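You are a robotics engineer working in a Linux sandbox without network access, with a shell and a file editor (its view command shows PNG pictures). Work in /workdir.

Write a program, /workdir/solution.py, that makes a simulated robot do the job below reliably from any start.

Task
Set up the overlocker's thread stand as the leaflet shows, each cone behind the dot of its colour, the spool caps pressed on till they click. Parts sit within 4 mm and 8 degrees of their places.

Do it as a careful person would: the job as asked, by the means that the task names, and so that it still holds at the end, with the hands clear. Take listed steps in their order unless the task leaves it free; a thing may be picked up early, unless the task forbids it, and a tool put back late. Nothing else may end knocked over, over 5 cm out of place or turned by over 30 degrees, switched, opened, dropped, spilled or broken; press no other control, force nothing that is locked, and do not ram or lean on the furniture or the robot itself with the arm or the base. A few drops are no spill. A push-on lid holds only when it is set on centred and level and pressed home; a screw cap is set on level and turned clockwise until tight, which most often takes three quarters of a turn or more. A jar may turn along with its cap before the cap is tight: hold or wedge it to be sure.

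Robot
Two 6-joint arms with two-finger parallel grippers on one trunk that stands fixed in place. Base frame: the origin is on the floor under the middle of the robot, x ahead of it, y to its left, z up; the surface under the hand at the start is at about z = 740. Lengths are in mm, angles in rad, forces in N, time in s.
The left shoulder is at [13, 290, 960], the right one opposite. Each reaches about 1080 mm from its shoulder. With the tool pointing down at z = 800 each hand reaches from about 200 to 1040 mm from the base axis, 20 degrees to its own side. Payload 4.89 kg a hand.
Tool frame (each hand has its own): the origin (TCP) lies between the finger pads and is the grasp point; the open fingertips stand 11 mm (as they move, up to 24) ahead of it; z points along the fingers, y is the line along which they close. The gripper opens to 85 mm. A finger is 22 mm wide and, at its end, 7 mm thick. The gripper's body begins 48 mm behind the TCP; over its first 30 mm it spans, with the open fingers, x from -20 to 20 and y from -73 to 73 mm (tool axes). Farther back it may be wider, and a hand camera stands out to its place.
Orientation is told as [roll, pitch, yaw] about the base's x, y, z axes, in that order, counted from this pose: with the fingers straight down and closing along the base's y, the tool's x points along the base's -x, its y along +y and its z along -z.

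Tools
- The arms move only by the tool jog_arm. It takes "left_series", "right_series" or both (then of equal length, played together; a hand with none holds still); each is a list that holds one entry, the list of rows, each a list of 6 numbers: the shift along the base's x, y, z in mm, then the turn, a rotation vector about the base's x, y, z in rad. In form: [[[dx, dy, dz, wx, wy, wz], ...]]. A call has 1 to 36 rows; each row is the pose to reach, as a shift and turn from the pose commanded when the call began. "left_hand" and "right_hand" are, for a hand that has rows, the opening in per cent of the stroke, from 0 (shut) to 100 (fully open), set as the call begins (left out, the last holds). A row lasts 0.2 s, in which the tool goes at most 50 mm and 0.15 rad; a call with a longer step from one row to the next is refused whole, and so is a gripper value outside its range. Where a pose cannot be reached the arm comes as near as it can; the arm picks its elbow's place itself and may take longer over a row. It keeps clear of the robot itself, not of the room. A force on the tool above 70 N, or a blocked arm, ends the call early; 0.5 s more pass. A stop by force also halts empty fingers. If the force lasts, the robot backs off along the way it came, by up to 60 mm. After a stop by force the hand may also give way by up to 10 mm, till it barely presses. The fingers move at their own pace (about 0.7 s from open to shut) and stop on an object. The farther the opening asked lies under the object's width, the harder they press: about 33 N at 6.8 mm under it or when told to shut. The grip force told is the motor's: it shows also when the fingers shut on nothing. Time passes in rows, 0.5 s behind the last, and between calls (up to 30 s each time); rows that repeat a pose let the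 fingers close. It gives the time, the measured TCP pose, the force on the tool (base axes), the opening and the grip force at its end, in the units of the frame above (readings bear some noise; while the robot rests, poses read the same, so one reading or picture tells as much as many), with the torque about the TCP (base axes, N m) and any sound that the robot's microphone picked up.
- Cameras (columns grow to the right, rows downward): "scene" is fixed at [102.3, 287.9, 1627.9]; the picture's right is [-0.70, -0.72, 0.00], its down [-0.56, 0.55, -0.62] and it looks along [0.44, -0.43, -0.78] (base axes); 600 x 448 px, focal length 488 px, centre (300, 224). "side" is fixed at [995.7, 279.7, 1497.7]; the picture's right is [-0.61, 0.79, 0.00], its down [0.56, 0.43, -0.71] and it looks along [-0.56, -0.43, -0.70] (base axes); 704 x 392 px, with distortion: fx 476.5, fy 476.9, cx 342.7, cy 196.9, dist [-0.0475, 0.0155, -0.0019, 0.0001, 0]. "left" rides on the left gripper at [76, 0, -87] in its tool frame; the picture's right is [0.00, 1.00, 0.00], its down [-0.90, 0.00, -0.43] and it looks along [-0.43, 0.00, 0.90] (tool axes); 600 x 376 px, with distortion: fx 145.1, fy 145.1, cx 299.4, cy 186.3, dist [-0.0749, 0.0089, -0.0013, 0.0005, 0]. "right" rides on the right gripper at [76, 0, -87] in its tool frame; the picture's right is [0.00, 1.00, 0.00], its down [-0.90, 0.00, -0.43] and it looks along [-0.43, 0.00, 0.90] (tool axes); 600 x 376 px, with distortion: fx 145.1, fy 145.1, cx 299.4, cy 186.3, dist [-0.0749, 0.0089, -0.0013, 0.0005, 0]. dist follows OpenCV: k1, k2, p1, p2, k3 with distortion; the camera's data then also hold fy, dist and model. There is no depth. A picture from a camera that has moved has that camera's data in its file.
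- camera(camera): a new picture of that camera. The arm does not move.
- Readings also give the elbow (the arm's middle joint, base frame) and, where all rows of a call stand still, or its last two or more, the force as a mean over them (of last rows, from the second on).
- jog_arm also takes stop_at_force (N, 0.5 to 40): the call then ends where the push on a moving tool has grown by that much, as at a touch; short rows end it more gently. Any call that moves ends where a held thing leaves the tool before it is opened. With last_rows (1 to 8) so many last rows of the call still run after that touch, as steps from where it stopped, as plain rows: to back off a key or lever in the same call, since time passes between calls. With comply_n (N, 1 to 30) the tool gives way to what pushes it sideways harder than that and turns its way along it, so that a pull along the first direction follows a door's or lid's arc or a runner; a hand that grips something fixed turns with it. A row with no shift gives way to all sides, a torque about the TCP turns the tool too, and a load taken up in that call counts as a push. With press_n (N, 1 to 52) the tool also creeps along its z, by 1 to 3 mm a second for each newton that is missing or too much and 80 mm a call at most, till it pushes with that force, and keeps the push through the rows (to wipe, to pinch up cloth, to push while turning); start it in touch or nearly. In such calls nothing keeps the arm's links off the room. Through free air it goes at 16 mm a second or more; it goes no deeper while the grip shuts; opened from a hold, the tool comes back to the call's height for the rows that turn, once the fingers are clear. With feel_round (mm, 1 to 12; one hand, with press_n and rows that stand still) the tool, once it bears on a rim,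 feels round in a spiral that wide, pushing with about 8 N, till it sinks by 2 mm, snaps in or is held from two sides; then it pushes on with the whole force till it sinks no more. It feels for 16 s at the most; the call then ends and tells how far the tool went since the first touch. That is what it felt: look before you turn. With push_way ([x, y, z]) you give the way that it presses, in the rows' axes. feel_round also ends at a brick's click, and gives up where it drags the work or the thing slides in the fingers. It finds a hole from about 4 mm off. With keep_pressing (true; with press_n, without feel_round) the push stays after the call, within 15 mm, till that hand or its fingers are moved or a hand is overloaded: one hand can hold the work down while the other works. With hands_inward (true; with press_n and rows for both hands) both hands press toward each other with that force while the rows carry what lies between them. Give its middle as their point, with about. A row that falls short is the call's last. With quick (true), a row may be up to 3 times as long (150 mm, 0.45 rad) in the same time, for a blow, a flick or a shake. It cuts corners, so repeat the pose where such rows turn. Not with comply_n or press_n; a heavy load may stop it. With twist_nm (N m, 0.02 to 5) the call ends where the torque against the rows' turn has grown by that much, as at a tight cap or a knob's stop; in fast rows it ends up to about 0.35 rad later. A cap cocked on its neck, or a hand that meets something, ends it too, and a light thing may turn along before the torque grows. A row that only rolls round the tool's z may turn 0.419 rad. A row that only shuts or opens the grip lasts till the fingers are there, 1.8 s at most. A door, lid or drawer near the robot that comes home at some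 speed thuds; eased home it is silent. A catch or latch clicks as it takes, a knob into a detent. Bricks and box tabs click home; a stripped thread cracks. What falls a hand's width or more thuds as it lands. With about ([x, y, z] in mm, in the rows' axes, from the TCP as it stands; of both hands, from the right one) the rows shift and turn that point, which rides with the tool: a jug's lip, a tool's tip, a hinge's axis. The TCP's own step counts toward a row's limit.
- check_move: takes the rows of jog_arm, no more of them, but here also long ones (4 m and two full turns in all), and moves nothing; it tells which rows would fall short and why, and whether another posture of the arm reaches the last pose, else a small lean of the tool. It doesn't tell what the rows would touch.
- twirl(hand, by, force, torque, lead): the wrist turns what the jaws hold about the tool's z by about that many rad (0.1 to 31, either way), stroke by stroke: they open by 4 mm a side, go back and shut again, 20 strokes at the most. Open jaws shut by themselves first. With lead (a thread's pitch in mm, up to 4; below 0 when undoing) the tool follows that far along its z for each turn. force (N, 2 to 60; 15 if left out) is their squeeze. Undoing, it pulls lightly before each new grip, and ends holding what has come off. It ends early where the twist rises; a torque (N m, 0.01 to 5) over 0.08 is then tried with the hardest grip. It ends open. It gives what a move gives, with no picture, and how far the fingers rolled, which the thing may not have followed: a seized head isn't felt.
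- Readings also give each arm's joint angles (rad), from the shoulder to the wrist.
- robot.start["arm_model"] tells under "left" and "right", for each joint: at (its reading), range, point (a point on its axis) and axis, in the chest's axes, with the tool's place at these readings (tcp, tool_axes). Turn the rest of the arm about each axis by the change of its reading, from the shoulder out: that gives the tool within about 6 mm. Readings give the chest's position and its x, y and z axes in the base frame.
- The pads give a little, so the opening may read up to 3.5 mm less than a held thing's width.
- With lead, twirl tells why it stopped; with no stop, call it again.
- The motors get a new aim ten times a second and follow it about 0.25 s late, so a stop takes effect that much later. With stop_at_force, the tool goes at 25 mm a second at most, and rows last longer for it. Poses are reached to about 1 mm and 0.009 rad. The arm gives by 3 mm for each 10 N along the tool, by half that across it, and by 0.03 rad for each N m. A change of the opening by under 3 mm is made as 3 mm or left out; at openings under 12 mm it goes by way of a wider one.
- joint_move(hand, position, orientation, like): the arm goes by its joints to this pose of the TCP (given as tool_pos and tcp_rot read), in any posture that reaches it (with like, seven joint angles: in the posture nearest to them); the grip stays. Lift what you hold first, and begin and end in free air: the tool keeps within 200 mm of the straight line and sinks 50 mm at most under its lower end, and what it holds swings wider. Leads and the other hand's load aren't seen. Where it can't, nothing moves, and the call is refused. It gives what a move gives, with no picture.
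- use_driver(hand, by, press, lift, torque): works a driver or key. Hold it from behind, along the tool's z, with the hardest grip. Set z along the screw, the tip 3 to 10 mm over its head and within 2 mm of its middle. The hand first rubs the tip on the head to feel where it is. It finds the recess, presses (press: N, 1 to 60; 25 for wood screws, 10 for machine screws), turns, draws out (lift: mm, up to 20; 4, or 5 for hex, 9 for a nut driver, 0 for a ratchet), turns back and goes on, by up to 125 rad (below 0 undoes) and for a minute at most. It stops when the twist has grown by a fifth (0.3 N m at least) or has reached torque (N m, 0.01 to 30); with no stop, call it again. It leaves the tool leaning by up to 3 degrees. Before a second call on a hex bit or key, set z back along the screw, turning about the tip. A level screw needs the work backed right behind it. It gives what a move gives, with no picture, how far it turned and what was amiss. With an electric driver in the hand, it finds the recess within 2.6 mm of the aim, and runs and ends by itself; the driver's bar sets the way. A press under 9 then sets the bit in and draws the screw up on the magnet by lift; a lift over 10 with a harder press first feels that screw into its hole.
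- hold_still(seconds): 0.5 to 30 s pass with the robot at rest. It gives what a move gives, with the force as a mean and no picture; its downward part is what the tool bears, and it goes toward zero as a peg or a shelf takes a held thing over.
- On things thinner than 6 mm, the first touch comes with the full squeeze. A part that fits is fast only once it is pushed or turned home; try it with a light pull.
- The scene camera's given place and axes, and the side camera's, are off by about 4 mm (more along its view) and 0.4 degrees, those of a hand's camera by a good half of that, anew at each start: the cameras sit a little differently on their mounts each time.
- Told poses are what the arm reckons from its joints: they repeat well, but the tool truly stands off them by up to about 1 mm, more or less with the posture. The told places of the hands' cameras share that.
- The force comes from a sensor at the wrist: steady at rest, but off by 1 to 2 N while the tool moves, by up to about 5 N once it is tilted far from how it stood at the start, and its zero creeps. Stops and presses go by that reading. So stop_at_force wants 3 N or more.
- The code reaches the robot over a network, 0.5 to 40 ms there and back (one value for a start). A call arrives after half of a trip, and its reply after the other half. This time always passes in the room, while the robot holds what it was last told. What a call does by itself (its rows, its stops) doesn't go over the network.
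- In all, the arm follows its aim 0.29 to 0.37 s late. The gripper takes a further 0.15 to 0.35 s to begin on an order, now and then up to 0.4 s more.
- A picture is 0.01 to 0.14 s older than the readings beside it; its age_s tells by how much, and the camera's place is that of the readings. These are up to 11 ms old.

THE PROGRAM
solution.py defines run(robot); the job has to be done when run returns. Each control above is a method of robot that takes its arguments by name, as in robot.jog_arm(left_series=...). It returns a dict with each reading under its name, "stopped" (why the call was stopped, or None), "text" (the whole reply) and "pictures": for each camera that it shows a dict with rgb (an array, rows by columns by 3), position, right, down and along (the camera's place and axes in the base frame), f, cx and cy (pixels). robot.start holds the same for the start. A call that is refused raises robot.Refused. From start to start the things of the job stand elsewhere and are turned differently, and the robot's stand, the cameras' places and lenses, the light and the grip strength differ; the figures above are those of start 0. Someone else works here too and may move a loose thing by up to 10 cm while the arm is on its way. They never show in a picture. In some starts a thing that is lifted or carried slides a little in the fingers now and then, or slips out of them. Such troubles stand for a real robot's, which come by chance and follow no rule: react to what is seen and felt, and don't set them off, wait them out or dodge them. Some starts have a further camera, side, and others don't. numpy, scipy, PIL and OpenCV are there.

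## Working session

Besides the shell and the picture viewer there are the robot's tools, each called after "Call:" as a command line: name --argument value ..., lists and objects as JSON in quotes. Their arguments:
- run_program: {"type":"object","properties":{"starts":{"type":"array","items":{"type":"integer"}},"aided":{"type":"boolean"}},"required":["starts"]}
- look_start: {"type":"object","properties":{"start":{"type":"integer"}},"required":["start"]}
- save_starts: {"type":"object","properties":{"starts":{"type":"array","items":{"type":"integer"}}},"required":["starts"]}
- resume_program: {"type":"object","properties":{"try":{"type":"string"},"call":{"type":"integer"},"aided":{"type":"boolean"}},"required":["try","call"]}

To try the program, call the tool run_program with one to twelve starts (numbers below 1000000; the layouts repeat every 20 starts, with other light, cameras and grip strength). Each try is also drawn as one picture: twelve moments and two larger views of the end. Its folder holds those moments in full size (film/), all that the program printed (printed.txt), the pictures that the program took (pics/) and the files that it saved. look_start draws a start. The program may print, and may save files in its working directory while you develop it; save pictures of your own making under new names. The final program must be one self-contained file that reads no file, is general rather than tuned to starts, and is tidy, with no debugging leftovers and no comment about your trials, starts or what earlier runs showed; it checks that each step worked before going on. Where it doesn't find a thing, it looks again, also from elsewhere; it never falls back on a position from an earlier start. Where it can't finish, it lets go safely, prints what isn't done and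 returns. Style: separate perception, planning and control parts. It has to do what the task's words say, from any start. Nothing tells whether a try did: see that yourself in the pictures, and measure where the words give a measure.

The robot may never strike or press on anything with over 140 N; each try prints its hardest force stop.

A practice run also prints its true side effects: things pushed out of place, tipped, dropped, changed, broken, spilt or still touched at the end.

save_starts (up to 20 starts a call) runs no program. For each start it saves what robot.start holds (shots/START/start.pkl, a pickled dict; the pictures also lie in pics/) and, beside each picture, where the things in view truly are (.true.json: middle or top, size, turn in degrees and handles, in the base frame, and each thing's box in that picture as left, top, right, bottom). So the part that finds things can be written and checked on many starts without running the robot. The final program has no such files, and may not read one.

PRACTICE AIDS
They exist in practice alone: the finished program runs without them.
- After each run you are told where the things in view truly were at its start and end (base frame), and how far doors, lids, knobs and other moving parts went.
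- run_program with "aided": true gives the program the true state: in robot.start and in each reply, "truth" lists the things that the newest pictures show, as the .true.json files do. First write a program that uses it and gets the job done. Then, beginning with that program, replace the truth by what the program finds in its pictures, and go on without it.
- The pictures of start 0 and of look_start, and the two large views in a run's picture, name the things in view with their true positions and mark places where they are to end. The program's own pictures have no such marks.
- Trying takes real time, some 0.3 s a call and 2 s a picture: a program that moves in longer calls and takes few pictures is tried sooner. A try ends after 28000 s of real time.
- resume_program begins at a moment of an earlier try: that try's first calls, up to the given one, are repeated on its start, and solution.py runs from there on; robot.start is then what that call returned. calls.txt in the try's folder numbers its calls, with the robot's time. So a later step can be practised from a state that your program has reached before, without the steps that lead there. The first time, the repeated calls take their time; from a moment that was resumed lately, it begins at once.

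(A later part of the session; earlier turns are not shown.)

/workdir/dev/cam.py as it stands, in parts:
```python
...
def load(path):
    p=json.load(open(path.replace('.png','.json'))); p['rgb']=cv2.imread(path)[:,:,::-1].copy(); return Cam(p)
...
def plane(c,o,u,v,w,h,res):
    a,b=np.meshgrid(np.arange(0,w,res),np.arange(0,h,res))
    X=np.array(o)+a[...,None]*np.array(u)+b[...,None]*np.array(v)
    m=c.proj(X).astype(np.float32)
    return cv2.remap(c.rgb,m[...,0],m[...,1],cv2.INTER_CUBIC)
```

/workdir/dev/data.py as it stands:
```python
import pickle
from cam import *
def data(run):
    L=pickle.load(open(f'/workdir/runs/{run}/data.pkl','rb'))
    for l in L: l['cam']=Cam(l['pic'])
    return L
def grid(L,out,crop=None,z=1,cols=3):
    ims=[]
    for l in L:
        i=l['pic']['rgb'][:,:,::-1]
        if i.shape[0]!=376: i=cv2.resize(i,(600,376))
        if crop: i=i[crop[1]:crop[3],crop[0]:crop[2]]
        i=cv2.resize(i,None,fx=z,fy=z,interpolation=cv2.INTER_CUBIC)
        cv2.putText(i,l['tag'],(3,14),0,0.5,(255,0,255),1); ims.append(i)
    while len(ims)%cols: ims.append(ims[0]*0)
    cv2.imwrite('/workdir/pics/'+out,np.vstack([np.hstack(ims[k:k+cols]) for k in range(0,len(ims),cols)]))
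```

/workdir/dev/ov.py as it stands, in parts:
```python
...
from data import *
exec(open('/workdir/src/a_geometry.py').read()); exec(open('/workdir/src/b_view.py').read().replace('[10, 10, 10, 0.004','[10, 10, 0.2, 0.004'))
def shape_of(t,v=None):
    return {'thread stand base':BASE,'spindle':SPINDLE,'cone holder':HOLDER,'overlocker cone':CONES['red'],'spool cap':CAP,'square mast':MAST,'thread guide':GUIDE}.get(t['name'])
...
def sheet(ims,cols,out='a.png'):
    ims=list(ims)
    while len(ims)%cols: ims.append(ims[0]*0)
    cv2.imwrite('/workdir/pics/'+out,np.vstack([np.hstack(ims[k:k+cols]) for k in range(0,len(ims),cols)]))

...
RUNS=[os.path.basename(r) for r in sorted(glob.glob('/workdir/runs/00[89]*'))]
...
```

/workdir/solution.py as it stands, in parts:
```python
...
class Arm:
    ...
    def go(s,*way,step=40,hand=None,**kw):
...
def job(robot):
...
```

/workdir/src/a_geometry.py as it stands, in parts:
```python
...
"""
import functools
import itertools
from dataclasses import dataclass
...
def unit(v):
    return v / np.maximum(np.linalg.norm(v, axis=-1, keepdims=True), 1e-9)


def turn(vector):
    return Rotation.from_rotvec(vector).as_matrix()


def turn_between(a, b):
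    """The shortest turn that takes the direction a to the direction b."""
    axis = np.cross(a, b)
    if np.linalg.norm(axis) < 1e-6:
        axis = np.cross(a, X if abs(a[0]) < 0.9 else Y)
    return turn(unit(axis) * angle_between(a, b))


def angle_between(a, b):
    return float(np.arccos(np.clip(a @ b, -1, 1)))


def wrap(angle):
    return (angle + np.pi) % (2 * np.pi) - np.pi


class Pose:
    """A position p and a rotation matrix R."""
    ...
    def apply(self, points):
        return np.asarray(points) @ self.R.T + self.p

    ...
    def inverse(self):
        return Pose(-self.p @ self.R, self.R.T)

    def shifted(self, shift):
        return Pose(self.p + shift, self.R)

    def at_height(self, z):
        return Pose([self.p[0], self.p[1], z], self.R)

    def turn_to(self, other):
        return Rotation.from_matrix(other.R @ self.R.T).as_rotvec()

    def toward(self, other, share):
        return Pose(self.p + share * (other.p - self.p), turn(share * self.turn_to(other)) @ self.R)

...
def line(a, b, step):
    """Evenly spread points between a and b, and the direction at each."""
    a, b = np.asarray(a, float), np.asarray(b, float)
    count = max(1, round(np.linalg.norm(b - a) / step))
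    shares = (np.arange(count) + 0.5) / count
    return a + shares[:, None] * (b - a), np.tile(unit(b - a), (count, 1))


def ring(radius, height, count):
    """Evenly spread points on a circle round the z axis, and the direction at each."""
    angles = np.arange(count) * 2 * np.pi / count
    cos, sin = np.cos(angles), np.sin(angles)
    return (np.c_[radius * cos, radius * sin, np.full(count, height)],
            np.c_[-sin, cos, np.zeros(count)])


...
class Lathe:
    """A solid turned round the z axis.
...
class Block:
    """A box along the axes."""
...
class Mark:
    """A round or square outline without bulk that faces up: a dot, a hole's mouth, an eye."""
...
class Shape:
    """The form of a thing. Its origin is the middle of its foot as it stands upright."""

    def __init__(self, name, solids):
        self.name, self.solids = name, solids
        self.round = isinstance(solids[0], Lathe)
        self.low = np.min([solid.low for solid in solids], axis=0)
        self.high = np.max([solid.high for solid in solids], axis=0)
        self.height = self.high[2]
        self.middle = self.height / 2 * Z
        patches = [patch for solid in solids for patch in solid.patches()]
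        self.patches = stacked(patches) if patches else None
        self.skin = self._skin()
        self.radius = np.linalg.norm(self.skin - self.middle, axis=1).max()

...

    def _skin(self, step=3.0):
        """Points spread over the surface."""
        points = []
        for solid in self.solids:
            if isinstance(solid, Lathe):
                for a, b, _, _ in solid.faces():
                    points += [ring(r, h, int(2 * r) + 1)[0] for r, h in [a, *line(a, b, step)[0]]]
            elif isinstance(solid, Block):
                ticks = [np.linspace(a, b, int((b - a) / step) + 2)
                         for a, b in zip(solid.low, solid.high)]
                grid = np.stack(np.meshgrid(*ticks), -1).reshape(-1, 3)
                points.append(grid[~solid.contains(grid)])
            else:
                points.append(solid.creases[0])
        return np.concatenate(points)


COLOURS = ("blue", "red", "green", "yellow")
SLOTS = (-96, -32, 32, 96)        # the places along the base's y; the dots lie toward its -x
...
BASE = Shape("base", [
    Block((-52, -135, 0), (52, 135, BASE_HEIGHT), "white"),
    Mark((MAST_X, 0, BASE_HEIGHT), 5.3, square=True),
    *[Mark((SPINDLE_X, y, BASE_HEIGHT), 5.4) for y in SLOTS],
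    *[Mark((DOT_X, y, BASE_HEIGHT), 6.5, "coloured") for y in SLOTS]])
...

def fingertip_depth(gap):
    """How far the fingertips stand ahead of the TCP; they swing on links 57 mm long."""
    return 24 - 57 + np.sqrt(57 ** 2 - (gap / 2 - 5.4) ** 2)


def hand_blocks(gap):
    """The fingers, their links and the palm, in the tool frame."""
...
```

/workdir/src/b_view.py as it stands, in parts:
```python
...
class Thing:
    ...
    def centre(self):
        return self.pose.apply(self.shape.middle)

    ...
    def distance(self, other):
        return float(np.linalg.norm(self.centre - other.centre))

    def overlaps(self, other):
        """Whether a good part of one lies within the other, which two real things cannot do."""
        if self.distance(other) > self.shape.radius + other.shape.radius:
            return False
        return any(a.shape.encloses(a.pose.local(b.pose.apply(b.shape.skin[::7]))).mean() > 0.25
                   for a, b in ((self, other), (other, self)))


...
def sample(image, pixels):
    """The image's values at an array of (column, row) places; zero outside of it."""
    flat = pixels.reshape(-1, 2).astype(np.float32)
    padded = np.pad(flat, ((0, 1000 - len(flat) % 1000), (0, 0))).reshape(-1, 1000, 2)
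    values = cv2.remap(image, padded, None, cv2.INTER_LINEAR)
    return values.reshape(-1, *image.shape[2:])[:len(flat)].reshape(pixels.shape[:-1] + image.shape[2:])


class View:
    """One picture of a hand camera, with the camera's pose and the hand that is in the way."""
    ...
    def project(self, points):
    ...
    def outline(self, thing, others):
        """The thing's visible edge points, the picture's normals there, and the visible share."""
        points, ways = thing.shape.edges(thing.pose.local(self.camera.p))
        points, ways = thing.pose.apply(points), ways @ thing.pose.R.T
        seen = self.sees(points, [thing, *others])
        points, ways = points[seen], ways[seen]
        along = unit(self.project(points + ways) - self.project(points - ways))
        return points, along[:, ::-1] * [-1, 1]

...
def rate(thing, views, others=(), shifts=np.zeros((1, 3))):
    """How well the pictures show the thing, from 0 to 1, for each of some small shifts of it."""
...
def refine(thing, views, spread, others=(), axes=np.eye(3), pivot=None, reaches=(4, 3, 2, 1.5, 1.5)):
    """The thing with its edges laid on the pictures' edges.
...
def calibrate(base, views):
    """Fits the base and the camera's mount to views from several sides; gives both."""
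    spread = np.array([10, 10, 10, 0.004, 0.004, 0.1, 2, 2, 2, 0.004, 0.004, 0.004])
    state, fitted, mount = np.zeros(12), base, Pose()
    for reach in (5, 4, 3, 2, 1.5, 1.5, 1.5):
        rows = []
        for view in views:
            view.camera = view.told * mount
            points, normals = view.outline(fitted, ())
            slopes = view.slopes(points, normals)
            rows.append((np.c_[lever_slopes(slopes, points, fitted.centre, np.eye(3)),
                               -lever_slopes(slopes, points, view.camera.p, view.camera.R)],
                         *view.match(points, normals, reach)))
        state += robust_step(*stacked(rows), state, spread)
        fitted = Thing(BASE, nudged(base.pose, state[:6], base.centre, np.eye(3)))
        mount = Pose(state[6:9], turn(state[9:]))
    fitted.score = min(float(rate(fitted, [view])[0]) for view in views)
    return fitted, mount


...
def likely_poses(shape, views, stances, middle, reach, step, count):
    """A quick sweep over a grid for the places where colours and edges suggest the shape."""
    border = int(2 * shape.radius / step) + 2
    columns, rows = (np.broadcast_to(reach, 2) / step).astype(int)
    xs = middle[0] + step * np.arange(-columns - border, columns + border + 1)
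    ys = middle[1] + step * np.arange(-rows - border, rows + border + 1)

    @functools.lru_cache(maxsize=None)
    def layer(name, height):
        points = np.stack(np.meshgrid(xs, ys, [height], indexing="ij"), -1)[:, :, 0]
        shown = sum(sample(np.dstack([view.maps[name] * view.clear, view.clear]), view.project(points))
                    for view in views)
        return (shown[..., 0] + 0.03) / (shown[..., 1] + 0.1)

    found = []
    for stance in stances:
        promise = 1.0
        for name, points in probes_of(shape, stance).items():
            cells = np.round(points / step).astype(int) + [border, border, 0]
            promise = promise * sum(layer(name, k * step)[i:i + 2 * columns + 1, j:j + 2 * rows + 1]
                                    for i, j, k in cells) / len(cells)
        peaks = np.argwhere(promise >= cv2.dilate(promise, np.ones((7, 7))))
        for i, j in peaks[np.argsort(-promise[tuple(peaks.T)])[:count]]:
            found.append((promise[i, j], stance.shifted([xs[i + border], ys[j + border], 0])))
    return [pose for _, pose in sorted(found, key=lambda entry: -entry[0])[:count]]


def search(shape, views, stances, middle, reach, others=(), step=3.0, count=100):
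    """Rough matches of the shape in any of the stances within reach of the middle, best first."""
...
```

```bash
cd /workdir/dev; cat > t3.py <<'E'
from ov import *
import collections
for s in range(20):
    names={}
    for f in glob.glob(f'../shots/{s}/pics/*.true.json'):
        T=json.load(open(f)); T=T if isinstance(T,list) else T.get('things',T)
        for t in T: names.setdefault(t['name'],t)
    m=names['square mast']['centre']; b=names['thread stand base']
    print(s,'base-rack',np.array(b['centre'][:2])-m[:2]+[50,185],b['yaw'],[(n,np.array(t['centre'])-[m[0]-50,m[1]-185,0],t['size'],t['yaw']) for n,t in names.items() if shape_of(t) is None])
N=collections.Counter()
for r in RUNS:
    L=data(r); m=[t for t in L[0]['truth']+L[4]['truth'] if t['name']=='square mast'][0]['centre']
    seen=set()
    for l in L:
        for t in l['truth']:
            if shape_of(t) is None and t['name'] not in seen: seen.add(t['name']); print(r,t['name'],np.array(t['centre'])-[m[0]-50,m[1]-185,0],t['size'],t['yaw'])
E
python t3.py | cut -c1-250 | head -60
```

```text
0 base-rack [0. 0.] -90.0 []
1 base-rack [0. 0.] -90.0 []
2 base-rack [-11. -26.] -76.0 []
3 base-rack [0. 0.] -90.0 []
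4 base-rack [0. 0.] -90.0 []
5 base-rack [0. 0.] -90.0 []
6 base-rack [0. 0.] -90.0 []
7 base-rack [0. 0.] -90.0 []
8 base-rack [0. 0.] -90.0 []
9 base-rack [ 1. -1.] -90.0 []
10 base-rack [0. 0.] -90.0 []
11 base-rack [0. 0.] -90.0 []
12 base-rack [0. 0.] -90.0 []
13 base-rack [0. 0.] -90.0 []
14 base-rack [-27. -15.] -88.0 []
15 base-rack [0. 0.] -90.0 []
16 base-rack [0. 0.] -90.0 []
17 base-rack [0. 0.] -90.0 []
18 base-rack [0. 0.] -90.0 []
19 base-rack [0. 0.] -90.0 []
```

```bash
cd /workdir/dev; cat > t3.py <<'E'
from ov import *
ims=[]
for r in RUNS:
    L=data(r); m=[t for t in L[0]['truth']+L[4]['truth'] if t['name']=='square mast'][0]['centre']
    bx,by=m[0]-50,m[1]-185
    ls=[l for l in L if l['tag']=='base90']
    im=sum(plane(l['cam'],[bx+330,by+450,740],[0,-1,0],[-1,0,0],900,330,1.5).astype(float) for l in ls)/2
    im=im[:,:,::-1].astype(np.uint8).copy()
    for x in (90,140,190,240): cv2.line(im,(0,int((330-x)/1.5)),(600,int((330-x)/1.5)),(255,0,255),1); cv2.putText(im,str(x),(2,int((330-x)/1.5)-2),0,.4,(255,0,255),1)
    ims.append(im)
sheet(ims,3)
E
python t3.py
```

```text
(no output)
```

View /workdir/pics/a.png

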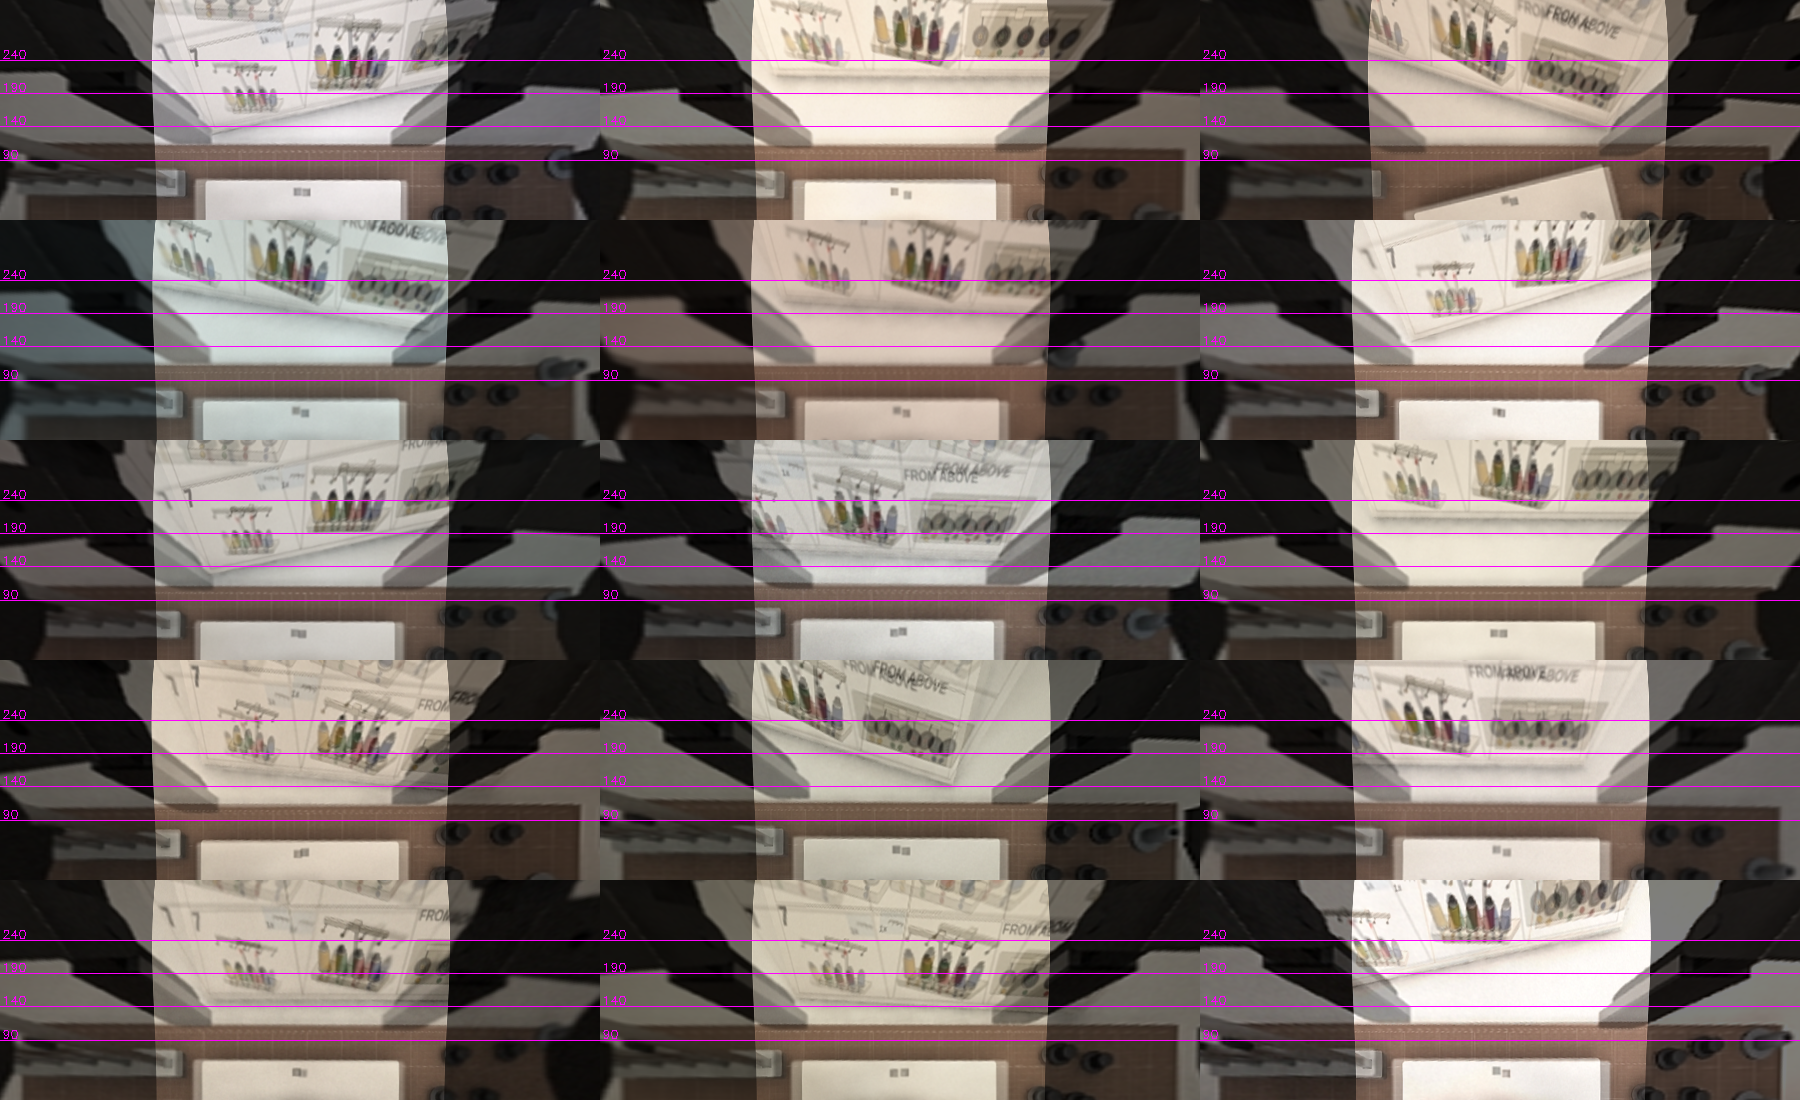

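```bash
cd /workdir/src && python - <<'E'
p='a_geometry.py'; s=open(p).read()
s=s.replace('''    def __init__(self, name, solids):
        self.name, self.solids = name, solids
''','''    def __init__(self, name, solids, handling=None, step=3.0):
        self.name, self.solids, self.handling = name, solids, handling
''').replace("self._skin()","self._skin(step)").replace("def _skin(self, step=3.0)","def _skin(self, step)")
i=s.index('COLOURS = ('); j=s.index('def fingertip_depth')
s=s[:i]+'''@dataclass(frozen=True)
class Handling:
    """How a part is held, and how it behaves when it is let go."""
    lowest: float           # from above, the fingers come down to this height over its foot
    width: float            # what lies between the pads then
    waist: float            # from the side or from below it is held at this height
    girth: float            # what lies between the pads then
    spare: float            # the jaws open this much wider
    rests: tuple = ()       # the angles from upright at which it can lie
    rights: tuple = ()      # the angles from which it settles upright on the table
    spins: tuple = tuple(np.arange(24) * np.pi / 12)  # the ways the jaws may close across it


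COLOURS = ("blue", "red", "green", "yellow")
SLOTS = (-96, -32, 32, 96)  # the places along the base's y; the dots lie toward its -x
SPINDLE_X, DOT_X, MAST_X = -8, -42, 36
BASE_HEIGHT, HOLE_DEPTH, MAT_THICKNESS = 24, 18, 9
RACK_HOLES = (-90, -45, 0, 45, 90)


def base_shape(dots=("coloured",) * 4):
    return Shape("base", [
        Block((-52, -135, 0), (52, 135, BASE_HEIGHT), "white"),
        Mark((MAST_X, 0, BASE_HEIGHT), 5.3, square=True),
        *[Mark((SPINDLE_X, y, BASE_HEIGHT), 5.4) for y in SLOTS],
        *[Mark((DOT_X, y, BASE_HEIGHT), 6.5, dot) for y, dot in zip(SLOTS, dots)]])


def cone_shape(colour):
    return Shape(colour + " cone", [Lathe([
        (19, 0, True, "pale"), (22.6, 0, True, None), (22.6, 3, True, None), (18.5, 3, False, None),
        (19.9, 5, True, None), (20.5, 8, False, colour), (19, 56, False, colour),
        (14.6, 61, True, None), (15, 66, True, "pale"), (11.5, 66, True, None)])],
        Handling(34, 39.5, 33, 40.5, 22, rests=(1.64, np.pi), rights=(0, 0.2)))


RACK = Shape("rack", [Block((-18, -108, 0), (18, 108, 16), "metal"),
                      *[Mark((0, y, 16), 5.5) for y in RACK_HOLES]])
SPINDLE = Shape("spindle", [Lathe([
    (0, 0, False, "metal"), (5, 0, True, "metal"), (5, 84, True, "dark"), (5, 96, True, "dark"),
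    (0, 96, False, None)])],
    Handling(57, 10, 48, 10, 17, rests=(np.pi / 2,)))
HOLDER = Shape("cone holder", [Lathe([
    (5.3, 0, True, "grey"), (22, 0, True, None), (22, 4, True, "grey"), (10.8, 4, True, "grey"),
    (10.8, 17, False, "grey"), (8.5, 26, True, None), (5.3, 26, True, None)])],
    Handling(7, 21.6, 2, 44, 22, rests=(2.12, np.pi), rights=(0, 0.3, 0.6)))
CONES = {colour: cone_shape(colour) for colour in COLOURS}
CAP = Shape("spool cap", [Lathe([
    (5.2, 0, True, "dark"), (9, 0, False, None), (10.6, 3, False, None), (10.6, 7, False, "dark"),
    (16, 7, True, None), (16, 10, True, "dark"), (10, 10, True, "dark"), (9.6, 22, True, "dark"),
    (0, 22, False, None), (0, 14, False, None), (5.2, 14, False, None)])],
    Handling(11.5, 20, 8.5, 32, 22, rests=(0.79, 2.03, np.pi), rights=(0, 0.2, 0.4)))
MAST = Shape("mast", [Block((-5, -5, 0), (5, 5, 150), "metal", step=4)],
             Handling(112, 10, 75, 10, 17, rests=(np.pi / 2,), spins=tuple(np.arange(4) * np.pi / 2)))
GUIDE = Shape("thread guide", [
    Block((-11, -11, 0), (11, 11, 20), "white", step=4), Block((-6, -104, 0), (6, 104, 12), "white"),
    *[Mark((SPINDLE_X - MAST_X, y, 4), 5.5, "coloured") for y in SLOTS]],
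    Handling(3, 22, 10, 22, 24, rights=(0,), spins=(-np.pi / 2, np.pi / 2)))

DOWN = np.diag([-1.0, 1.0, -1.0])   # the tool's axes: fingers down, closing along the base's y
CAMERA = np.array([76.0, 0, -87])   # in the tool frame


'''+s[j:]
s+='''

@functools.lru_cache(maxsize=None)
def hand_skin(gap):
    """Points all over the hand, its camera and its wrist, in the tool frame."""
    behind = [Block((-38, -40, -80), (38, 40, -170)), Block((52, -23, -74), (106, 23, -122)),
              Block((-58, -58, -170), (58, 58, -290))]
    return np.r_[Shape("fingers", hand_blocks(gap), step=7).skin, Shape("wrist", behind, step=12).skin]


def resting(shape, angle, yaw, level):
    """The shape tipped over by the angle and lying on that level, its middle over the origin."""
    rotation = turn(yaw * Z) @ turn(angle * Y)
    return Pose(np.r_[-(rotation @ shape.middle)[:2], level - (shape.skin @ rotation[2]).min()], rotation)
'''
open(p,'w').write(s)
p='b_view.py'; s=open(p).read()
s=s.replace("fitted = Thing(BASE, nudged","fitted = Thing(base.shape, nudged")
s=s.replace('''"""The thing's visible edge points, the picture's normals there, and the visible share."""''','''"""The thing's visible edge points, and the edges' normals there in the picture."""''')
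open(p,'w').write(s)
E
cat > c_scene.py <<'E'


TABLE_LEVEL = 740
SURE, PLAUSIBLE = 0.5, 0.36                 # ratings
LEVEL = (4, 4, 0.7, 0.002, 0.002, 0.05)     # the spread of a thing that stands on a known level
FREE = (5, 5, 4, 0.15, 0.15, 0.1)           # and of one that may lean or lie


def all_round(count):
    return np.arange(count) * 2 * np.pi / count


def best_distinct(candidates, polish, count, threshold):
    """Polishes the leading candidates and keeps the best that are different things."""
    leading = []
    for candidate in candidates:
        if len(leading) < 2 * count + 6 and not any(
                candidate.distance(other) < 8 and angle_between(candidate.pose.axis, other.pose.axis) < 0.3
                for other in leading):
            leading.append(candidate)
    kept = []
    for thing in sorted(map(polish, leading), key=lambda thing: -thing.score):
        if thing.score > threshold and not any(thing.overlaps(other) for other in kept):
            kept.append(thing)
    return kept[:count]


def find_base(views, middle, reach, shape, level):
    stances = [resting(shape, 0, yaw, level) for yaw in all_round(120)]
    candidates = search(shape, views, stances, middle, reach, step=4)
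    found = best_distinct(candidates, lambda base: refine(base, views, (5, 5, 5, 0.002, 0.002, 0.05)), 1, 0.55)
    return found[0] if found else None


def read_dots(base, views):
    """The colours of the base's dots, in the order of its slots."""
    dots = base.pose.apply([ring(3, BASE_HEIGHT, 8)[0] + [DOT_X, y, 0] for y in SLOTS])
    votes = {colour: sum(sample(view.maps[colour] * view.clear, view.project(dots)).sum(1) for view in views)
             for colour in COLOURS}
    return max(itertools.permutations(COLOURS),
               key=lambda order: sum(votes[colour][slot] for slot, colour in enumerate(order)))


class Scene:
    """What is known to be on the table."""

    def __init__(self, base):
        self.base = base
        self.level = base.pose.p[2]         # the top of the mat
        self.home = base.pose.p.copy()
        self.leaflet_x = self.home[0] + 130  # the leaflet leans back from no nearer than this
        self.rack = None
        self.loose = []
        self.fitted = []                    # (shape, pose on the base)
        self.mat = None                     # a polygon within the mat

    def stand(self, pose=None):
        """The base and the parts fitted on it."""
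        pose = pose or self.base.pose
        return [Thing(self.base.shape, pose), *[Thing(shape, pose * seat) for shape, seat in self.fitted]]

    def things(self, but=None):
        return [thing for thing in (*self.stand(), self.rack, *self.loose) if thing not in (None, but)]

    def levels(self):
        return self.level, self.level - MAT_THICKNESS, self.level + BASE_HEIGHT

    def settle(self, thing, views, others, seats=()):
        """Measures a loose thing; one that is all but upright on a known level is taken to be so."""
        if thing.shape in (SPINDLE, MAST) and thing.pose.axis[2] > 0.99:
            return refine(thing, views, LEVEL, others)
        thing = refine(thing, views, FREE, others)
        foot = thing.pose.p[2]
        level = min([*self.levels(), *[seat.p[2] for seat in seats]], key=lambda z: abs(z - foot))
        if angle_between(thing.pose.axis, Z) > 0.09 or abs(level - foot) > 4:
            return thing
        rotation = turn_between(thing.pose.axis, Z) @ thing.pose.R
        upright = Pose(np.r_[thing.centre[:2], level], rotation)
        return refine(Thing(thing.shape, upright), views, LEVEL, others, reaches=(3, 2, 1.5))

    def take_stock(self, views):
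        """Finds the rack and the parts that stand about."""
        middle, reach = self.home[:2] - [60, 0], (240, 620)

        def standing(shape, count, yaws=(0,), levels=(self.level,), step=3.0):
            others = self.things()
            stances = [resting(shape, 0, yaw, level) for yaw in yaws for level in levels]
            candidates = search(shape, views, stances, middle, reach, others, step)
            return best_distinct(candidates, lambda thing: self.settle(thing, views, others), count, 0.42)

        for shape in CONES.values():
            self.loose += standing(shape, 1)
        self.loose += standing(GUIDE, 1, all_round(120))
        for self.rack in standing(RACK, 1, all_round(90)[:45], step=4):
            self.leaflet_x = self.rack.pose.p[0] + 80
            self.loose += self.rods_in_rack(views)
        for shape in (HOLDER, CAP):
            self.loose += standing(shape, 4, levels=self.levels()[:2])
        flat = [thing.pose.p[:2] for thing in self.things()
                if abs(thing.pose.p[2] - self.level) < 3 and thing.shape is not HOLDER]
        self.mat = cv2.convexHull(np.float32([*flat, *self.base.skin()[:, :2]]))

    def rods_in_rack(self, views):
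        others = self.things()
        pairs = [[refine(Thing(shape, hole), views, (1, 1, 0.7, 0.002, 0.002, 0.01), others, reaches=(2, 1.5))
                  for shape in (SPINDLE, MAST)] for hole in self.rack_holes()]
        tallest = max(pairs, key=lambda pair: pair[1].score - pair[0].score)
        return [pair[1] if pair is tallest else pair[0] for pair in pairs]

    def rack_holes(self):
        return [self.rack.pose * Pose((0, y, 0)) for y in RACK_HOLES] if self.rack else []

    def find_stray(self, shape, views, middle, reach, seats):
        """The best match for a part that may stand, lie or sit in any of the seats, or None."""
        others = self.things()
        postures = [(0, yaw) for yaw in all_round(1 if shape.round else 120)]
        for angle in shape.handling.rests:
            postures += [(angle, yaw) for yaw in all_round(1 if angle == np.pi else int(24 + shape.radius))]
        stances = [resting(shape, angle, yaw, level) for angle, yaw in postures for level in self.levels()]
        if shape in (SPINDLE, MAST):
            stances += [resting(shape, np.pi / 2 + slope, yaw, self.level)
                        for slope in (-0.6, -0.3, 0.3, 0.6) for yaw in all_round(72)]
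            seats = [*seats, *self.rack_holes()]
        seated = [refine(Thing(shape, seat), views, (1, 1, 1, 0.01, 0.01, 0.02), others) for seat in seats]
        candidates = [*search(shape, views, stances, middle, reach, others, count=200), *seated]
        candidates.sort(key=lambda thing: -thing.score)
        found = best_distinct(candidates, lambda thing: self.settle(thing, views, others, seats), 3, PLAUSIBLE)
        found = [thing for thing in found if thing.pose.axis[2] > 0.98 or thing.centre[2] < self.level + 60]
        return next((thing for thing in found if not any(map(thing.overlaps, self.loose))), None)

    def follow_base(self, views, load=None):
        """Measures the base anew; tells whether it was found about where it was."""
        others = [*self.things()[1:], *filter(None, [load])]
        base = refine(self.base, views, (2, 2, 0.3, 0.001, 0.001, 0.01), others)
        if base.score < SURE or base.distance(self.base) > 4:
            return False
        self.base = base
        return True

    def find_moved_base(self, views):
        base = find_base(views, self.base.pose.p[:2], 160, self.base.shape, self.level)
        if base:
            self.base = refine(Thing(base.shape, base.pose.at_height(self.level)), views, LEVEL,
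                               self.stand(base.pose)[1:])
        return base is not None


def measure_load(view, load, others, pivot):
    """The held part as the picture shows it; it may have slid, most likely downward."""
    slides = np.arange(-3, 22.0)[:, None] * -Z
    scores = rate(load, [view], others, slides) - 0.004 * np.abs(slides[:, 2])
    slid = Thing(load.shape, load.pose.shifted(slides[scores.argmax()]))
    across = unit(np.cross(view.tool.R[:, 1], Z))
    axes = np.c_[across, view.tool.R[:, 1], np.cross(across, view.tool.R[:, 1])]
    pitch = 0.01 if angle_between(view.tool.axis, -Z) < 0.5 else 0.05
    fitted = refine(slid, [view], (0.5, 0.15, 2, 0.002, pitch, 0.002), others, axes, pivot, (3, 2, 1.5))
    return fitted if fitted.score > 0.3 else load
E
cat > d_plan.py <<'E'


# ======================================================================================
# Planning
# ======================================================================================

MAX_TILT = 1.1      # of the tool from straight down
HOVER = 14          # between a part and the top of what it goes on or in


class Terrain:
    """The height of whatever stands on the table, as seen from above."""
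    CELL = 2.0

    def __init__(self, scene, things, floor):
        self.corner = scene.home[:2] - [600, 900]
        self.floor, self.scene = floor, scene
        self.tops = np.zeros((550, 900), np.float32)
        for thing in things:
            skin = thing.skin()
            np.maximum.at(self.tops, self._cells(skin), skin[:, 2])
        self.widened = functools.lru_cache(maxsize=None)(self._widened)

    def _cells(self, points):
        cells = np.round((points[:, :2] - self.corner) / self.CELL).astype(int)
        return tuple(np.clip(cells, 0, np.array(self.tops.shape) - 1).T)

    def _widened(self, margin):
        size = 2 * round(margin / self.CELL) + 1
        return cv2.dilate(self.tops, cv2.getStructuringElement(cv2.MORPH_ELLIPSE, (size, size)))

    def depth(self, points, margin):
        """How far the points must rise to pass over everything within the margin round them."""
        return float((np.maximum(self.widened(margin)[self._cells(points)], self.floor) - points[:, 2]).max())

    def depth_in_leaflet(self, points):
        """The same for the space where the leaflet may stand."""
        behind = points[:, 0] - self.scene.leaflet_x
        near = (behind > 0) & (np.abs(points[:, 1] - self.scene.home[1]) < 400)
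        tops = self.scene.level + np.minimum(3.5 * behind[near], 265)
        return float((tops - points[near, 2]).max(initial=-1000))


class Workspace:
    """Rules of thumb for where one arm moves with ease."""

    def __init__(self, root, side):
        self.root, self.side = np.array(root, float), side

    def bearing(self, pose):
        return float(np.arctan2(pose.p[1] - self.root[1], pose.p[0] - self.root[0]))

    def swing_and_yaw(self, pose):
        """The tool's lean and its yaw, the yaw counted so that the wrist never winds up."""
        swing = turn_between(-Z, pose.axis)
        yaw = Pose(R=swing.T @ pose.R @ DOWN).yaw
        return Pose().turn_to(Pose(R=swing)), self.bearing(pose) + wrap(yaw - self.bearing(pose))

    def strain(self, pose):
        """Zero where the arm is at ease, over 1 where it is stretched, cramped or wound too far."""
        wrist = pose.p - 242 * pose.axis - self.root
        outward = unit(wrist * [1, 1, 0])
        radius = wrist @ outward
        link = unit(np.cross(np.cross(Z, outward), -pose.axis))
        reach = np.linalg.norm(np.sqrt(max(radius ** 2 - 134 ** 2, 0)) * outward + wrist[2] * Z - 100 * link)
        wound = abs(self.swing_and_yaw(pose)[1] - self.bearing(pose))
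        return max(0, (reach - 780) / 35, (320 - radius) / 70, (wound - 2.3) / 0.4)

    def between(self, start, end, step=25, turn_step=0.12):
        """Poses from the start to the end, both included, in even steps."""
        (swing0, yaw0), (swing1, yaw1) = self.swing_and_yaw(start), self.swing_and_yaw(end)
        turning = np.linalg.norm(swing1 - swing0) + abs(yaw1 - yaw0)
        count = int(max(np.linalg.norm(end.p - start.p) / step, turning / turn_step)) + 1
        return [Pose(start.p + share * (end.p - start.p),
                     turn(swing0 + share * (swing1 - swing0)) @ turn((yaw0 + share * (yaw1 - yaw0)) * Z) @ DOWN)
                for share in np.linspace(0, 1, count + 1)]

    def route(self, start, end, body, terrain, laden):
        """A path that clears the terrain with the body's points; with a load, not higher than needed."""
        line_of_poses = self.between(start, end)
        shares = np.linspace(0, 1, len(line_of_poses))
        far = np.linalg.norm((end.p - start.p)[:2]) > 150
        best = None
        for bow in (0, -45, 45, -90) if laden and far else (0,):
            bows = bow * np.minimum(1, 4 * np.minimum(shares, 1 - shares))
            poses = [pose.shifted(aside * X) for pose, aside in zip(line_of_poses, bows)]
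            need = np.array([pose.p[2] + 10 + max(terrain.depth(pose.apply(body), 8),
                                                  terrain.depth_in_leaflet(pose.apply(body))) for pose in poses])
            need = np.max([need, np.r_[need[1:], need[-1]], np.r_[need[0], need[:-1]]], axis=0)
            need = np.minimum(np.maximum.accumulate(need), np.maximum.accumulate(need[::-1])[::-1])
            heights = np.maximum(need, min(start.p[2], end.p[2]) if laden else [pose.p[2] for pose in poses])
            poses = [pose.at_height(z) for pose, z in zip(poses, heights)]
            cost = (heights.mean() + 0.2 * abs(bow) + 100 * max(map(self.strain, poses))
                    + max(0, terrain.scene.home[0] - 160 - min(pose.p[0] for pose in poses)))
            if best is None or cost < best[0]:
                best = cost, poses
        return [*best[1], end]

    def viewpoints(self, point, distance, yaw, tilt, terrain, gap):
        """Tool poses from which the camera looks at the point, nearest to the wish first."""
        options = []
        for swerve, lean in itertools.product(wrap(all_round(12)), (0, -0.3, 0.3)):
            rotation = turn((yaw + swerve) * Z) @ turn(-(tilt + lean) * Y) @ DOWN
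            pose = Pose(point - rotation @ (CAMERA + distance * Z), rotation)
            skin = pose.apply(hand_skin(gap))
            lift = max(0, 15 + terrain.depth(skin, 10), 15 + terrain.depth_in_leaflet(skin))
            pose = pose.shifted(lift * Z)
            if self.strain(pose) < 1:
                options.append((abs(swerve) + 3 * abs(lean) + lift / 60 + 2 * self.strain(pose), pose))
        return [pose for _, pose in sorted(options, key=lambda option: option[0])]


@dataclass(eq=False)
class Grip:
    """A way to hold a part: the tool's pose in the part's frame, but for a spin about its axis."""
    pose: Pose
    lean: float
    width: float
    opening: float
    from_above: bool


def grips_for(shape, angle):
    """The grips that may suit a part whose axis is at that angle from upright."""
    rules = shape.handling
    for lean in np.pi / 16 * np.arange(-15, 17):
        rotation = turn(-lean * Y) @ DOWN
        way, sin, cos = rotation[:, 2], np.sin(lean), np.cos(lean)
        if abs(lean) < MAX_TILT:
            beyond = 12 * abs(sin)
            if angle > 1:
                beyond = min(beyond, rules.width / 2 - 1.2 - 11 * cos)
            tips = np.array([np.sign(lean) * beyond, 0, rules.lowest + 11 * abs(sin)])
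            yield Grip(Pose(tips - fingertip_depth(rules.width) * way, rotation), lean,
                       rules.width, rules.width + rules.spare, True)
        elif rules.rests:
            tips = rules.waist * Z + min(6, rules.girth / 2 - 1.2) * way
            yield Grip(Pose(tips - fingertip_depth(rules.girth) * way, rotation), lean,
                       rules.girth, rules.girth + 20, False)


@dataclass
class Plan:
    """Where a part is picked and where it is let go, as tool poses in the part's frame."""
    grip: Grip
    pick: Pose
    place: Pose
    spot: Pose = None   # where it is set down on the mat, if it cannot go to its seat at once


class Planner:
    """Chooses grips that the arm reaches and that keep the hand clear of everything."""

    def __init__(self, scene, workspace, reaches):
        self.scene, self.workspace, self.reaches = scene, workspace, reaches

    def holds(self, shape, pose, grip, terrain, rise):
        """The ways to hold the part in that pose with that grip, the best first."""
        options = []
        wish = -self.workspace.side * np.pi / 2 + wrap(2 * self.scene.base.pose.yaw) / 2
        for spin in shape.handling.spins:
            hold = Pose(R=turn(spin * Z)) * grip.pose
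            tool = pose * hold
            tilt, roll = angle_between(tool.axis, -Z), abs(tool.R[2, 1])
            if tilt > MAX_TILT or roll > 0.45:
                continue
            strain = max(self.workspace.strain(tool), self.workspace.strain(tool.shifted(rise * Z)))
            skin = tool.apply(np.r_[hand_skin(grip.width), hand_skin(grip.opening)])
            if strain < 1 and terrain.depth(skin, 2) < 0:
                crowding = sum(terrain.depth(skin, margin) > 0 for margin in (4, 8, 14))
                swerve = abs(wrap(self.workspace.swing_and_yaw(tool)[1] - wish))
                options.append((2 * tilt + 6 * roll + crowding + 2 * strain + swerve
                                + max(0, terrain.depth_in_leaflet(skin)) / 15, hold))
        return [hold for _, hold in sorted(options, key=lambda option: option[0])]

    def reachable(self, pose, holds, rise):
        return next((hold for hold in holds[:4] if self.reaches(pose * hold, rise)), None)

    def place_hold(self, shape, goal, grip, rise):
        terrain = Terrain(self.scene, self.scene.things(), self.scene.level)
        return self.reachable(goal, self.holds(shape, goal, grip, terrain, rise), rise)

    def plan(self, part, goal, rise):
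        """A plan that takes the part to its seat, else one that lays it better, else None."""
        shape, angle = part.shape, angle_between(part.pose.axis, Z)
        others = self.scene.things(but=part)
        around = Terrain(self.scene, others, min(self.scene.level, part.skin()[:, 2].min()))
        elsewhere = Terrain(self.scene, others, self.scene.level)
        if angle > 1:
            around = self.terrain_round_lying(part, others)

        @functools.lru_cache(maxsize=None)
        def pick(grip):
            return self.reachable(part.pose, self.holds(shape, part.pose, grip, around, 60), 60)

        def by_tilt(end):
            def worst(grip):
                return max(abs(angle - abs(grip.lean)) * (angle > 0.5), abs(end - abs(grip.lean)))
            return sorted((grip for grip in grips if worst(grip) < MAX_TILT), key=worst)

        grips = list(grips_for(shape, angle))
        for grip in by_tilt(0):
            holds = self.holds(shape, goal, grip, elsewhere, rise) if grip.from_above else []
            place = holds and pick(grip) and self.reachable(goal, holds, rise)
            if place:
                return Plan(grip, pick(grip), place)
        lying = sorted(rest for rest in shape.handling.rests if 1 < rest < min(3, angle + 0.7))
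        for end in (*shape.handling.rights, *lying):
            for grip in by_tilt(end):
                landing = pick(grip) and self.landing(shape, grip, end, part.centre, elsewhere)
                if landing:
                    return Plan(grip, pick(grip), *landing)
        return None

    def terrain_round_lying(self, part, others):
        """What a part lies on is no lower than its underside, however its height was measured."""
        terrain = Terrain(self.scene, others, min(self.scene.level, part.skin()[:, 2].min()))
        underside = part.skin()[:, 2].min()
        terrain.tops[np.abs(terrain.tops - underside) < 3] = underside
        return terrain

    def landing(self, shape, grip, angle, near, terrain):
        """A hold and a pose in which the part can be set down on a free piece of the mat, or None."""
        grid = [self.scene.home + [x, y, 0] for x in range(-200, 101, 20) for y in range(-400, 401, 20)]
        spots = [spot for spot in grid if cv2.pointPolygonTest(self.scene.mat, tuple(spot[:2]), True) > -5]

        def crowding(spot):
            return sum(terrain.depth(spot[None] + Z, margin) > 0 for margin in (30, 40, 56, 76))

        spots.sort(key=lambda spot: 150 * crowding(spot) + np.linalg.norm(spot - near)
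                   + 300 * self.workspace.strain(Pose(spot + 60 * Z, DOWN)))
        next_grips = [other for other in grips_for(shape, angle) if 0.7 < abs(other.lean) < MAX_TILT]
        for spot, yaw in itertools.product(spots[:6], np.pi + all_round(8)):
            pose = resting(shape, angle, yaw if shape is not GUIDE else 0, spot[2]).shifted(spot * [1, 1, 0])
            if terrain.depth(pose.apply(shape.skin) + Z, 10) > 0:
                continue
            if angle > 1 and not any(self.holds(shape, pose, other, terrain, 60) for other in next_grips):
                continue
            hold = self.reachable(pose, self.holds(shape, pose, grip, terrain, 60), 60)
            if hold:
                return hold, pose
        return None
E
cat > e_control.py <<'E'


# ======================================================================================
# Control
# ======================================================================================

class Mishap(Exception):
    """Something did not go as planned."""


class Dropped(Mishap):
    """The part has left the fingers."""


class Arm:
    """One arm with its gripper and camera."""

    def __init__(self, robot, name):
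        self.robot, self.name = robot, name
        self.side = 1 if name == "left" else -1
        root = np.add(robot.start["arm_model"][name]["point"][0], robot.start["chest position"])
        self.workspace = Workspace(root, self.side)
        self.mount = Pose()
        self.load = None    # the held part, with its pose in the tool frame
        self.width = 0      # of the held part
        self.snapped = False
        self._note(robot.start)

    def _note(self, reply):
        self.snapped |= "snap" in reply.get("text", "")
        if self.name + "_tool_pos" in reply:
            rotation = Rotation.from_euler("xyz", reply[self.name + "_tcp_rot"]).as_matrix()
            self.pose = Pose(reply[self.name + "_tool_pos"], rotation @ DOWN)
            self.gap = float(reply[self.name + "_finger_gap"])
        if self.load and (self.gap < self.width - 4 or "left the tool" in (reply.get("stopped") or "")):
            name, self.load = self.load.shape.name, None
            raise Dropped(f"the {name} slipped out of the {self.name} hand")

    def _series(self, poses):
        rows = [[*map(float, pose.p - self.pose.p), *map(float, self.pose.turn_to(pose))] for pose in poses]
        return {self.name + "_series": [rows]}

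    def _jog(self, poses, opening=None, **options):
        if opening is not None:
            options[self.name + "_hand"] = float(np.clip(opening / 0.85, 0, 100))
        try:
            reply = self.robot.jog_arm(**self._series(poses), **options)
        except self.robot.Refused as refusal:
            raise Mishap(f"a move was refused: {refusal}") from refusal
        self._note(reply)
        return reply["stopped"]

    def held(self):
        """The held part as it stands in the room."""
        return self.load and Thing(self.load.shape, self.pose * self.load.pose)

    def body(self, opening=None):
        """Points on the hand and on its load, in the tool frame."""
        skins = [hand_skin(round(gap)) for gap in (self.gap, opening) if gap is not None]
        return np.concatenate(skins + ([self.load.skin()] if self.load else []))

    def look(self):
        reply = self.robot.camera(camera=self.name)
        self._note(reply)
        return View(reply["pictures"][self.name], self.pose, self.gap, self.mount)

    def pause(self, seconds):
        self._note(self.robot.hold_still(seconds=seconds))

    def reaches(self, pose, rise=0):
        """Whether the arm gets to the pose, to that much above it and a little to either side."""
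        aside = 6 * unit((pose.p - self.workspace.root) * [1, 1, 0])
        above = pose.shifted(rise * Z)
        poses = self.workspace.between(self.pose, above, 300, 0.8)[1:]
        first = len(poses)
        poses += [above.shifted(aside), above.shifted(-aside), pose.shifted(-aside), pose.shifted(aside)]
        text = self.robot.check_move(**self._series(poses))["text"]
        return all(int(row) < first for row in re.findall(r"\d+", text.split("(")[0])) and "no clear" not in text

    def move(self, path, opening=None, step=30):
        """Goes through the poses in free air."""
        rows = []
        for start, end in zip([self.pose, *path], path):
            count = max(np.linalg.norm(end.p - start.p) / step, np.linalg.norm(start.turn_to(end)) / 0.14)
            if count > 0.003:
                rows += [start.toward(end, share) for share in np.linspace(0, 1, int(count) + 2)[1:]]
        rows.append(path[-1])
        for first in range(0, len(rows), 36):
            batch = rows[first:first + 36]
            stopped = self._jog(batch, opening)
            if stopped:
                raise Mishap(f"the {self.name} arm was stopped: {stopped}")
        if np.linalg.norm(self.pose.p - path[-1].p) > 8:
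            raise Mishap(f"the {self.name} arm fell short")

    def rise(self, height, step=30):
        self.move([self.pose.shifted(height * Z)], step=step)

    def aim(self, pose, point=np.zeros(3), tolerance=0.5):
        """Brings a point of the tool frame exactly to where it is in that pose.

        The joints ignore very short moves, so each correction takes a run-up.
        """
        run_up = 8 * turn(self.workspace.bearing(pose) * Z) @ [0.6, 0.8, 0.4]
        for _ in range(3):
            miss = pose.apply(point) - self.pose.apply(point)
            if np.linalg.norm(miss[:2]) < tolerance and abs(miss[2]) < 3:
                return
            self.move([pose.shifted(run_up), pose.shifted(run_up), pose])

    def lower(self, distance, force, step=5.0):
        """Goes straight down till the push has grown by the force; tells whether it did."""
        depths = np.linspace(0, distance, min(36, int(distance / step) + 1) + 1)[1:]
        return self._jog([self.pose.shifted(-depth * Z) for depth in depths], stop_at_force=force) is not None

    def open(self, opening):
        self.load = None
        self._jog([self.pose], opening)

    def shut(self):
        self._jog([self.pose], 0)
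        return self.gap
E
cat > f_job.py <<'E'


# ======================================================================================
# Job
# ======================================================================================

ATTEMPTS = 9        # at one step
TOUCH = 6           # the force that counts as a touch
# Where a part is tried, across and along the jaws, if it does not go in where it is aimed.
TAPS = ([(0, 0)],
        [(0, 0), (1.6, 0), (-1.6, 0), (0.8, 1.4), (-0.8, -1.4), (-0.8, 1.4), (0.8, -1.4)],
        [(3.2, 0), (-3.2, 0), (2.4, 1.4), (-2.4, -1.4), (2.4, -1.4), (-2.4, 1.4), (0, 2.8), (0, -2.8)],
        [(0, 0), (4.8, 0), (-4.8, 0), (4, 1.4), (-4, -1.4), (4, -1.4), (-4, 1.4), (6.4, 0), (-6.4, 0)])


@dataclass(eq=False)
class Step:
    """One part's way onto the stand."""
    shape: Shape
    seat: Pose              # on the base
    entry: float            # how far it slides in or on
    needs: "Step" = None    # what it goes on
    done: bool = False

    def __str__(self):
        return f"{self.shape.name} at {self.seat.p[1]:+.0f} mm along the base"


def steps_for(base, dots):
    """The leaflet's steps; each row is filled from the end that is far from its parts."""
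    foot = BASE_HEIGHT - HOLE_DEPTH
    top = foot + SPINDLE.height
    layers = [([SPINDLE] * 4, foot, HOLE_DEPTH, 1), ([HOLDER] * 4, BASE_HEIGHT, top - BASE_HEIGHT, -1),
              ([CONES[dot] for dot in dots], BASE_HEIGHT + 4, top - BASE_HEIGHT - 4, 1),
              ([CAP] * 4, top - 14, 14, -1)]
    steps, below = [], [None] * 4
    for shapes, height, entry, side in layers:
        below = [Step(shape, Pose((SPINDLE_X, y, height)), entry, needs)
                 for shape, y, needs in zip(shapes, SLOTS, below)]
        steps += sorted(below, key=lambda step: side * (base.pose * step.seat).p[1])
    mast = Step(MAST, Pose((MAST_X, 0, foot)), HOLE_DEPTH)
    return [*steps, mast, Step(GUIDE, Pose((MAST_X, 0, foot + MAST.height - 16)), 16, mast)]


class Job:
    def __init__(self, robot):
        self.left, self.right = Arm(robot, "left"), Arm(robot, "right")
        self.arm = None     # the one at work; the other is parked
        self.scene = None
        self.steps = []

    # ---- Getting about ----

    def travel(self, pose, opening=None):
        arm, scene = self.arm, self.scene
        terrain = Terrain(scene, scene.things(), scene.level + (BASE_HEIGHT + 2 if arm.load else 70))
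        arm.move(arm.workspace.route(arm.pose, pose, arm.body(opening), terrain, bool(arm.load)), opening)

    def look_at(self, point, distance, yaw=None, tilt=0, opening=None):
        arm, scene = self.arm, self.scene
        yaw = -arm.side * np.pi / 2 if yaw is None else yaw
        terrain = Terrain(scene, scene.things(), scene.level + (160 if arm.load else 30))
        poses = arm.workspace.viewpoints(np.array(point), distance, yaw, tilt, terrain, round(opening or arm.gap))
        pose = next((pose for pose in poses[:8] if arm.reaches(pose)), None)
        if pose is None:
            raise Mishap("no viewpoint is in reach")
        self.travel(pose, opening)
        return arm.look()

    def park(self):
        if self.arm:
            x, y, z = self.scene.home
            self.travel(Pose((np.clip(x - 50, 420, 550), y + 430 * self.arm.side, z + 300), DOWN))
            self.arm = None

    def use(self, arm):
        if arm is not self.arm:
            self.park()
            self.arm = arm

    def arm_for(self, point):
        return self.left if point[1] > self.scene.base.pose.p[1] - 60 else self.right

    # ---- Getting to know the table ----

    def look_for_base(self):
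        views = []
        for x, y in ((520, 0), (740, 0), (380, 0), (620, 200), (620, -200)):
            for arm in (self.left, self.right) if y >= 0 else (self.right, self.left):
                lookout = Pose((x, y + 280 * arm.side, TABLE_LEVEL + 320), DOWN)
                arm.move([arm.pose.at_height(lookout.p[2]), lookout], 85)
                views.append(arm.look())
            base = find_base(views[-2:], (x + 40, y), (320, 400), base_shape(), TABLE_LEVEL + MAT_THICKNESS)
            if base:
                return base
        raise Mishap("the base was not found")

    def survey(self, arm):
        """Pictures of that arm's side of the table."""
        self.use(arm)
        x, y, z = self.scene.home
        return [self.look_at((x + ahead, y + aside * arm.side, z), 300, 0, opening=85)
                for ahead, aside in ((-120, 340), (20, 280), (-110, 120))]

    def calibrate_camera(self, arm):
        """Finds how the camera really sits, from views of the base from several sides."""
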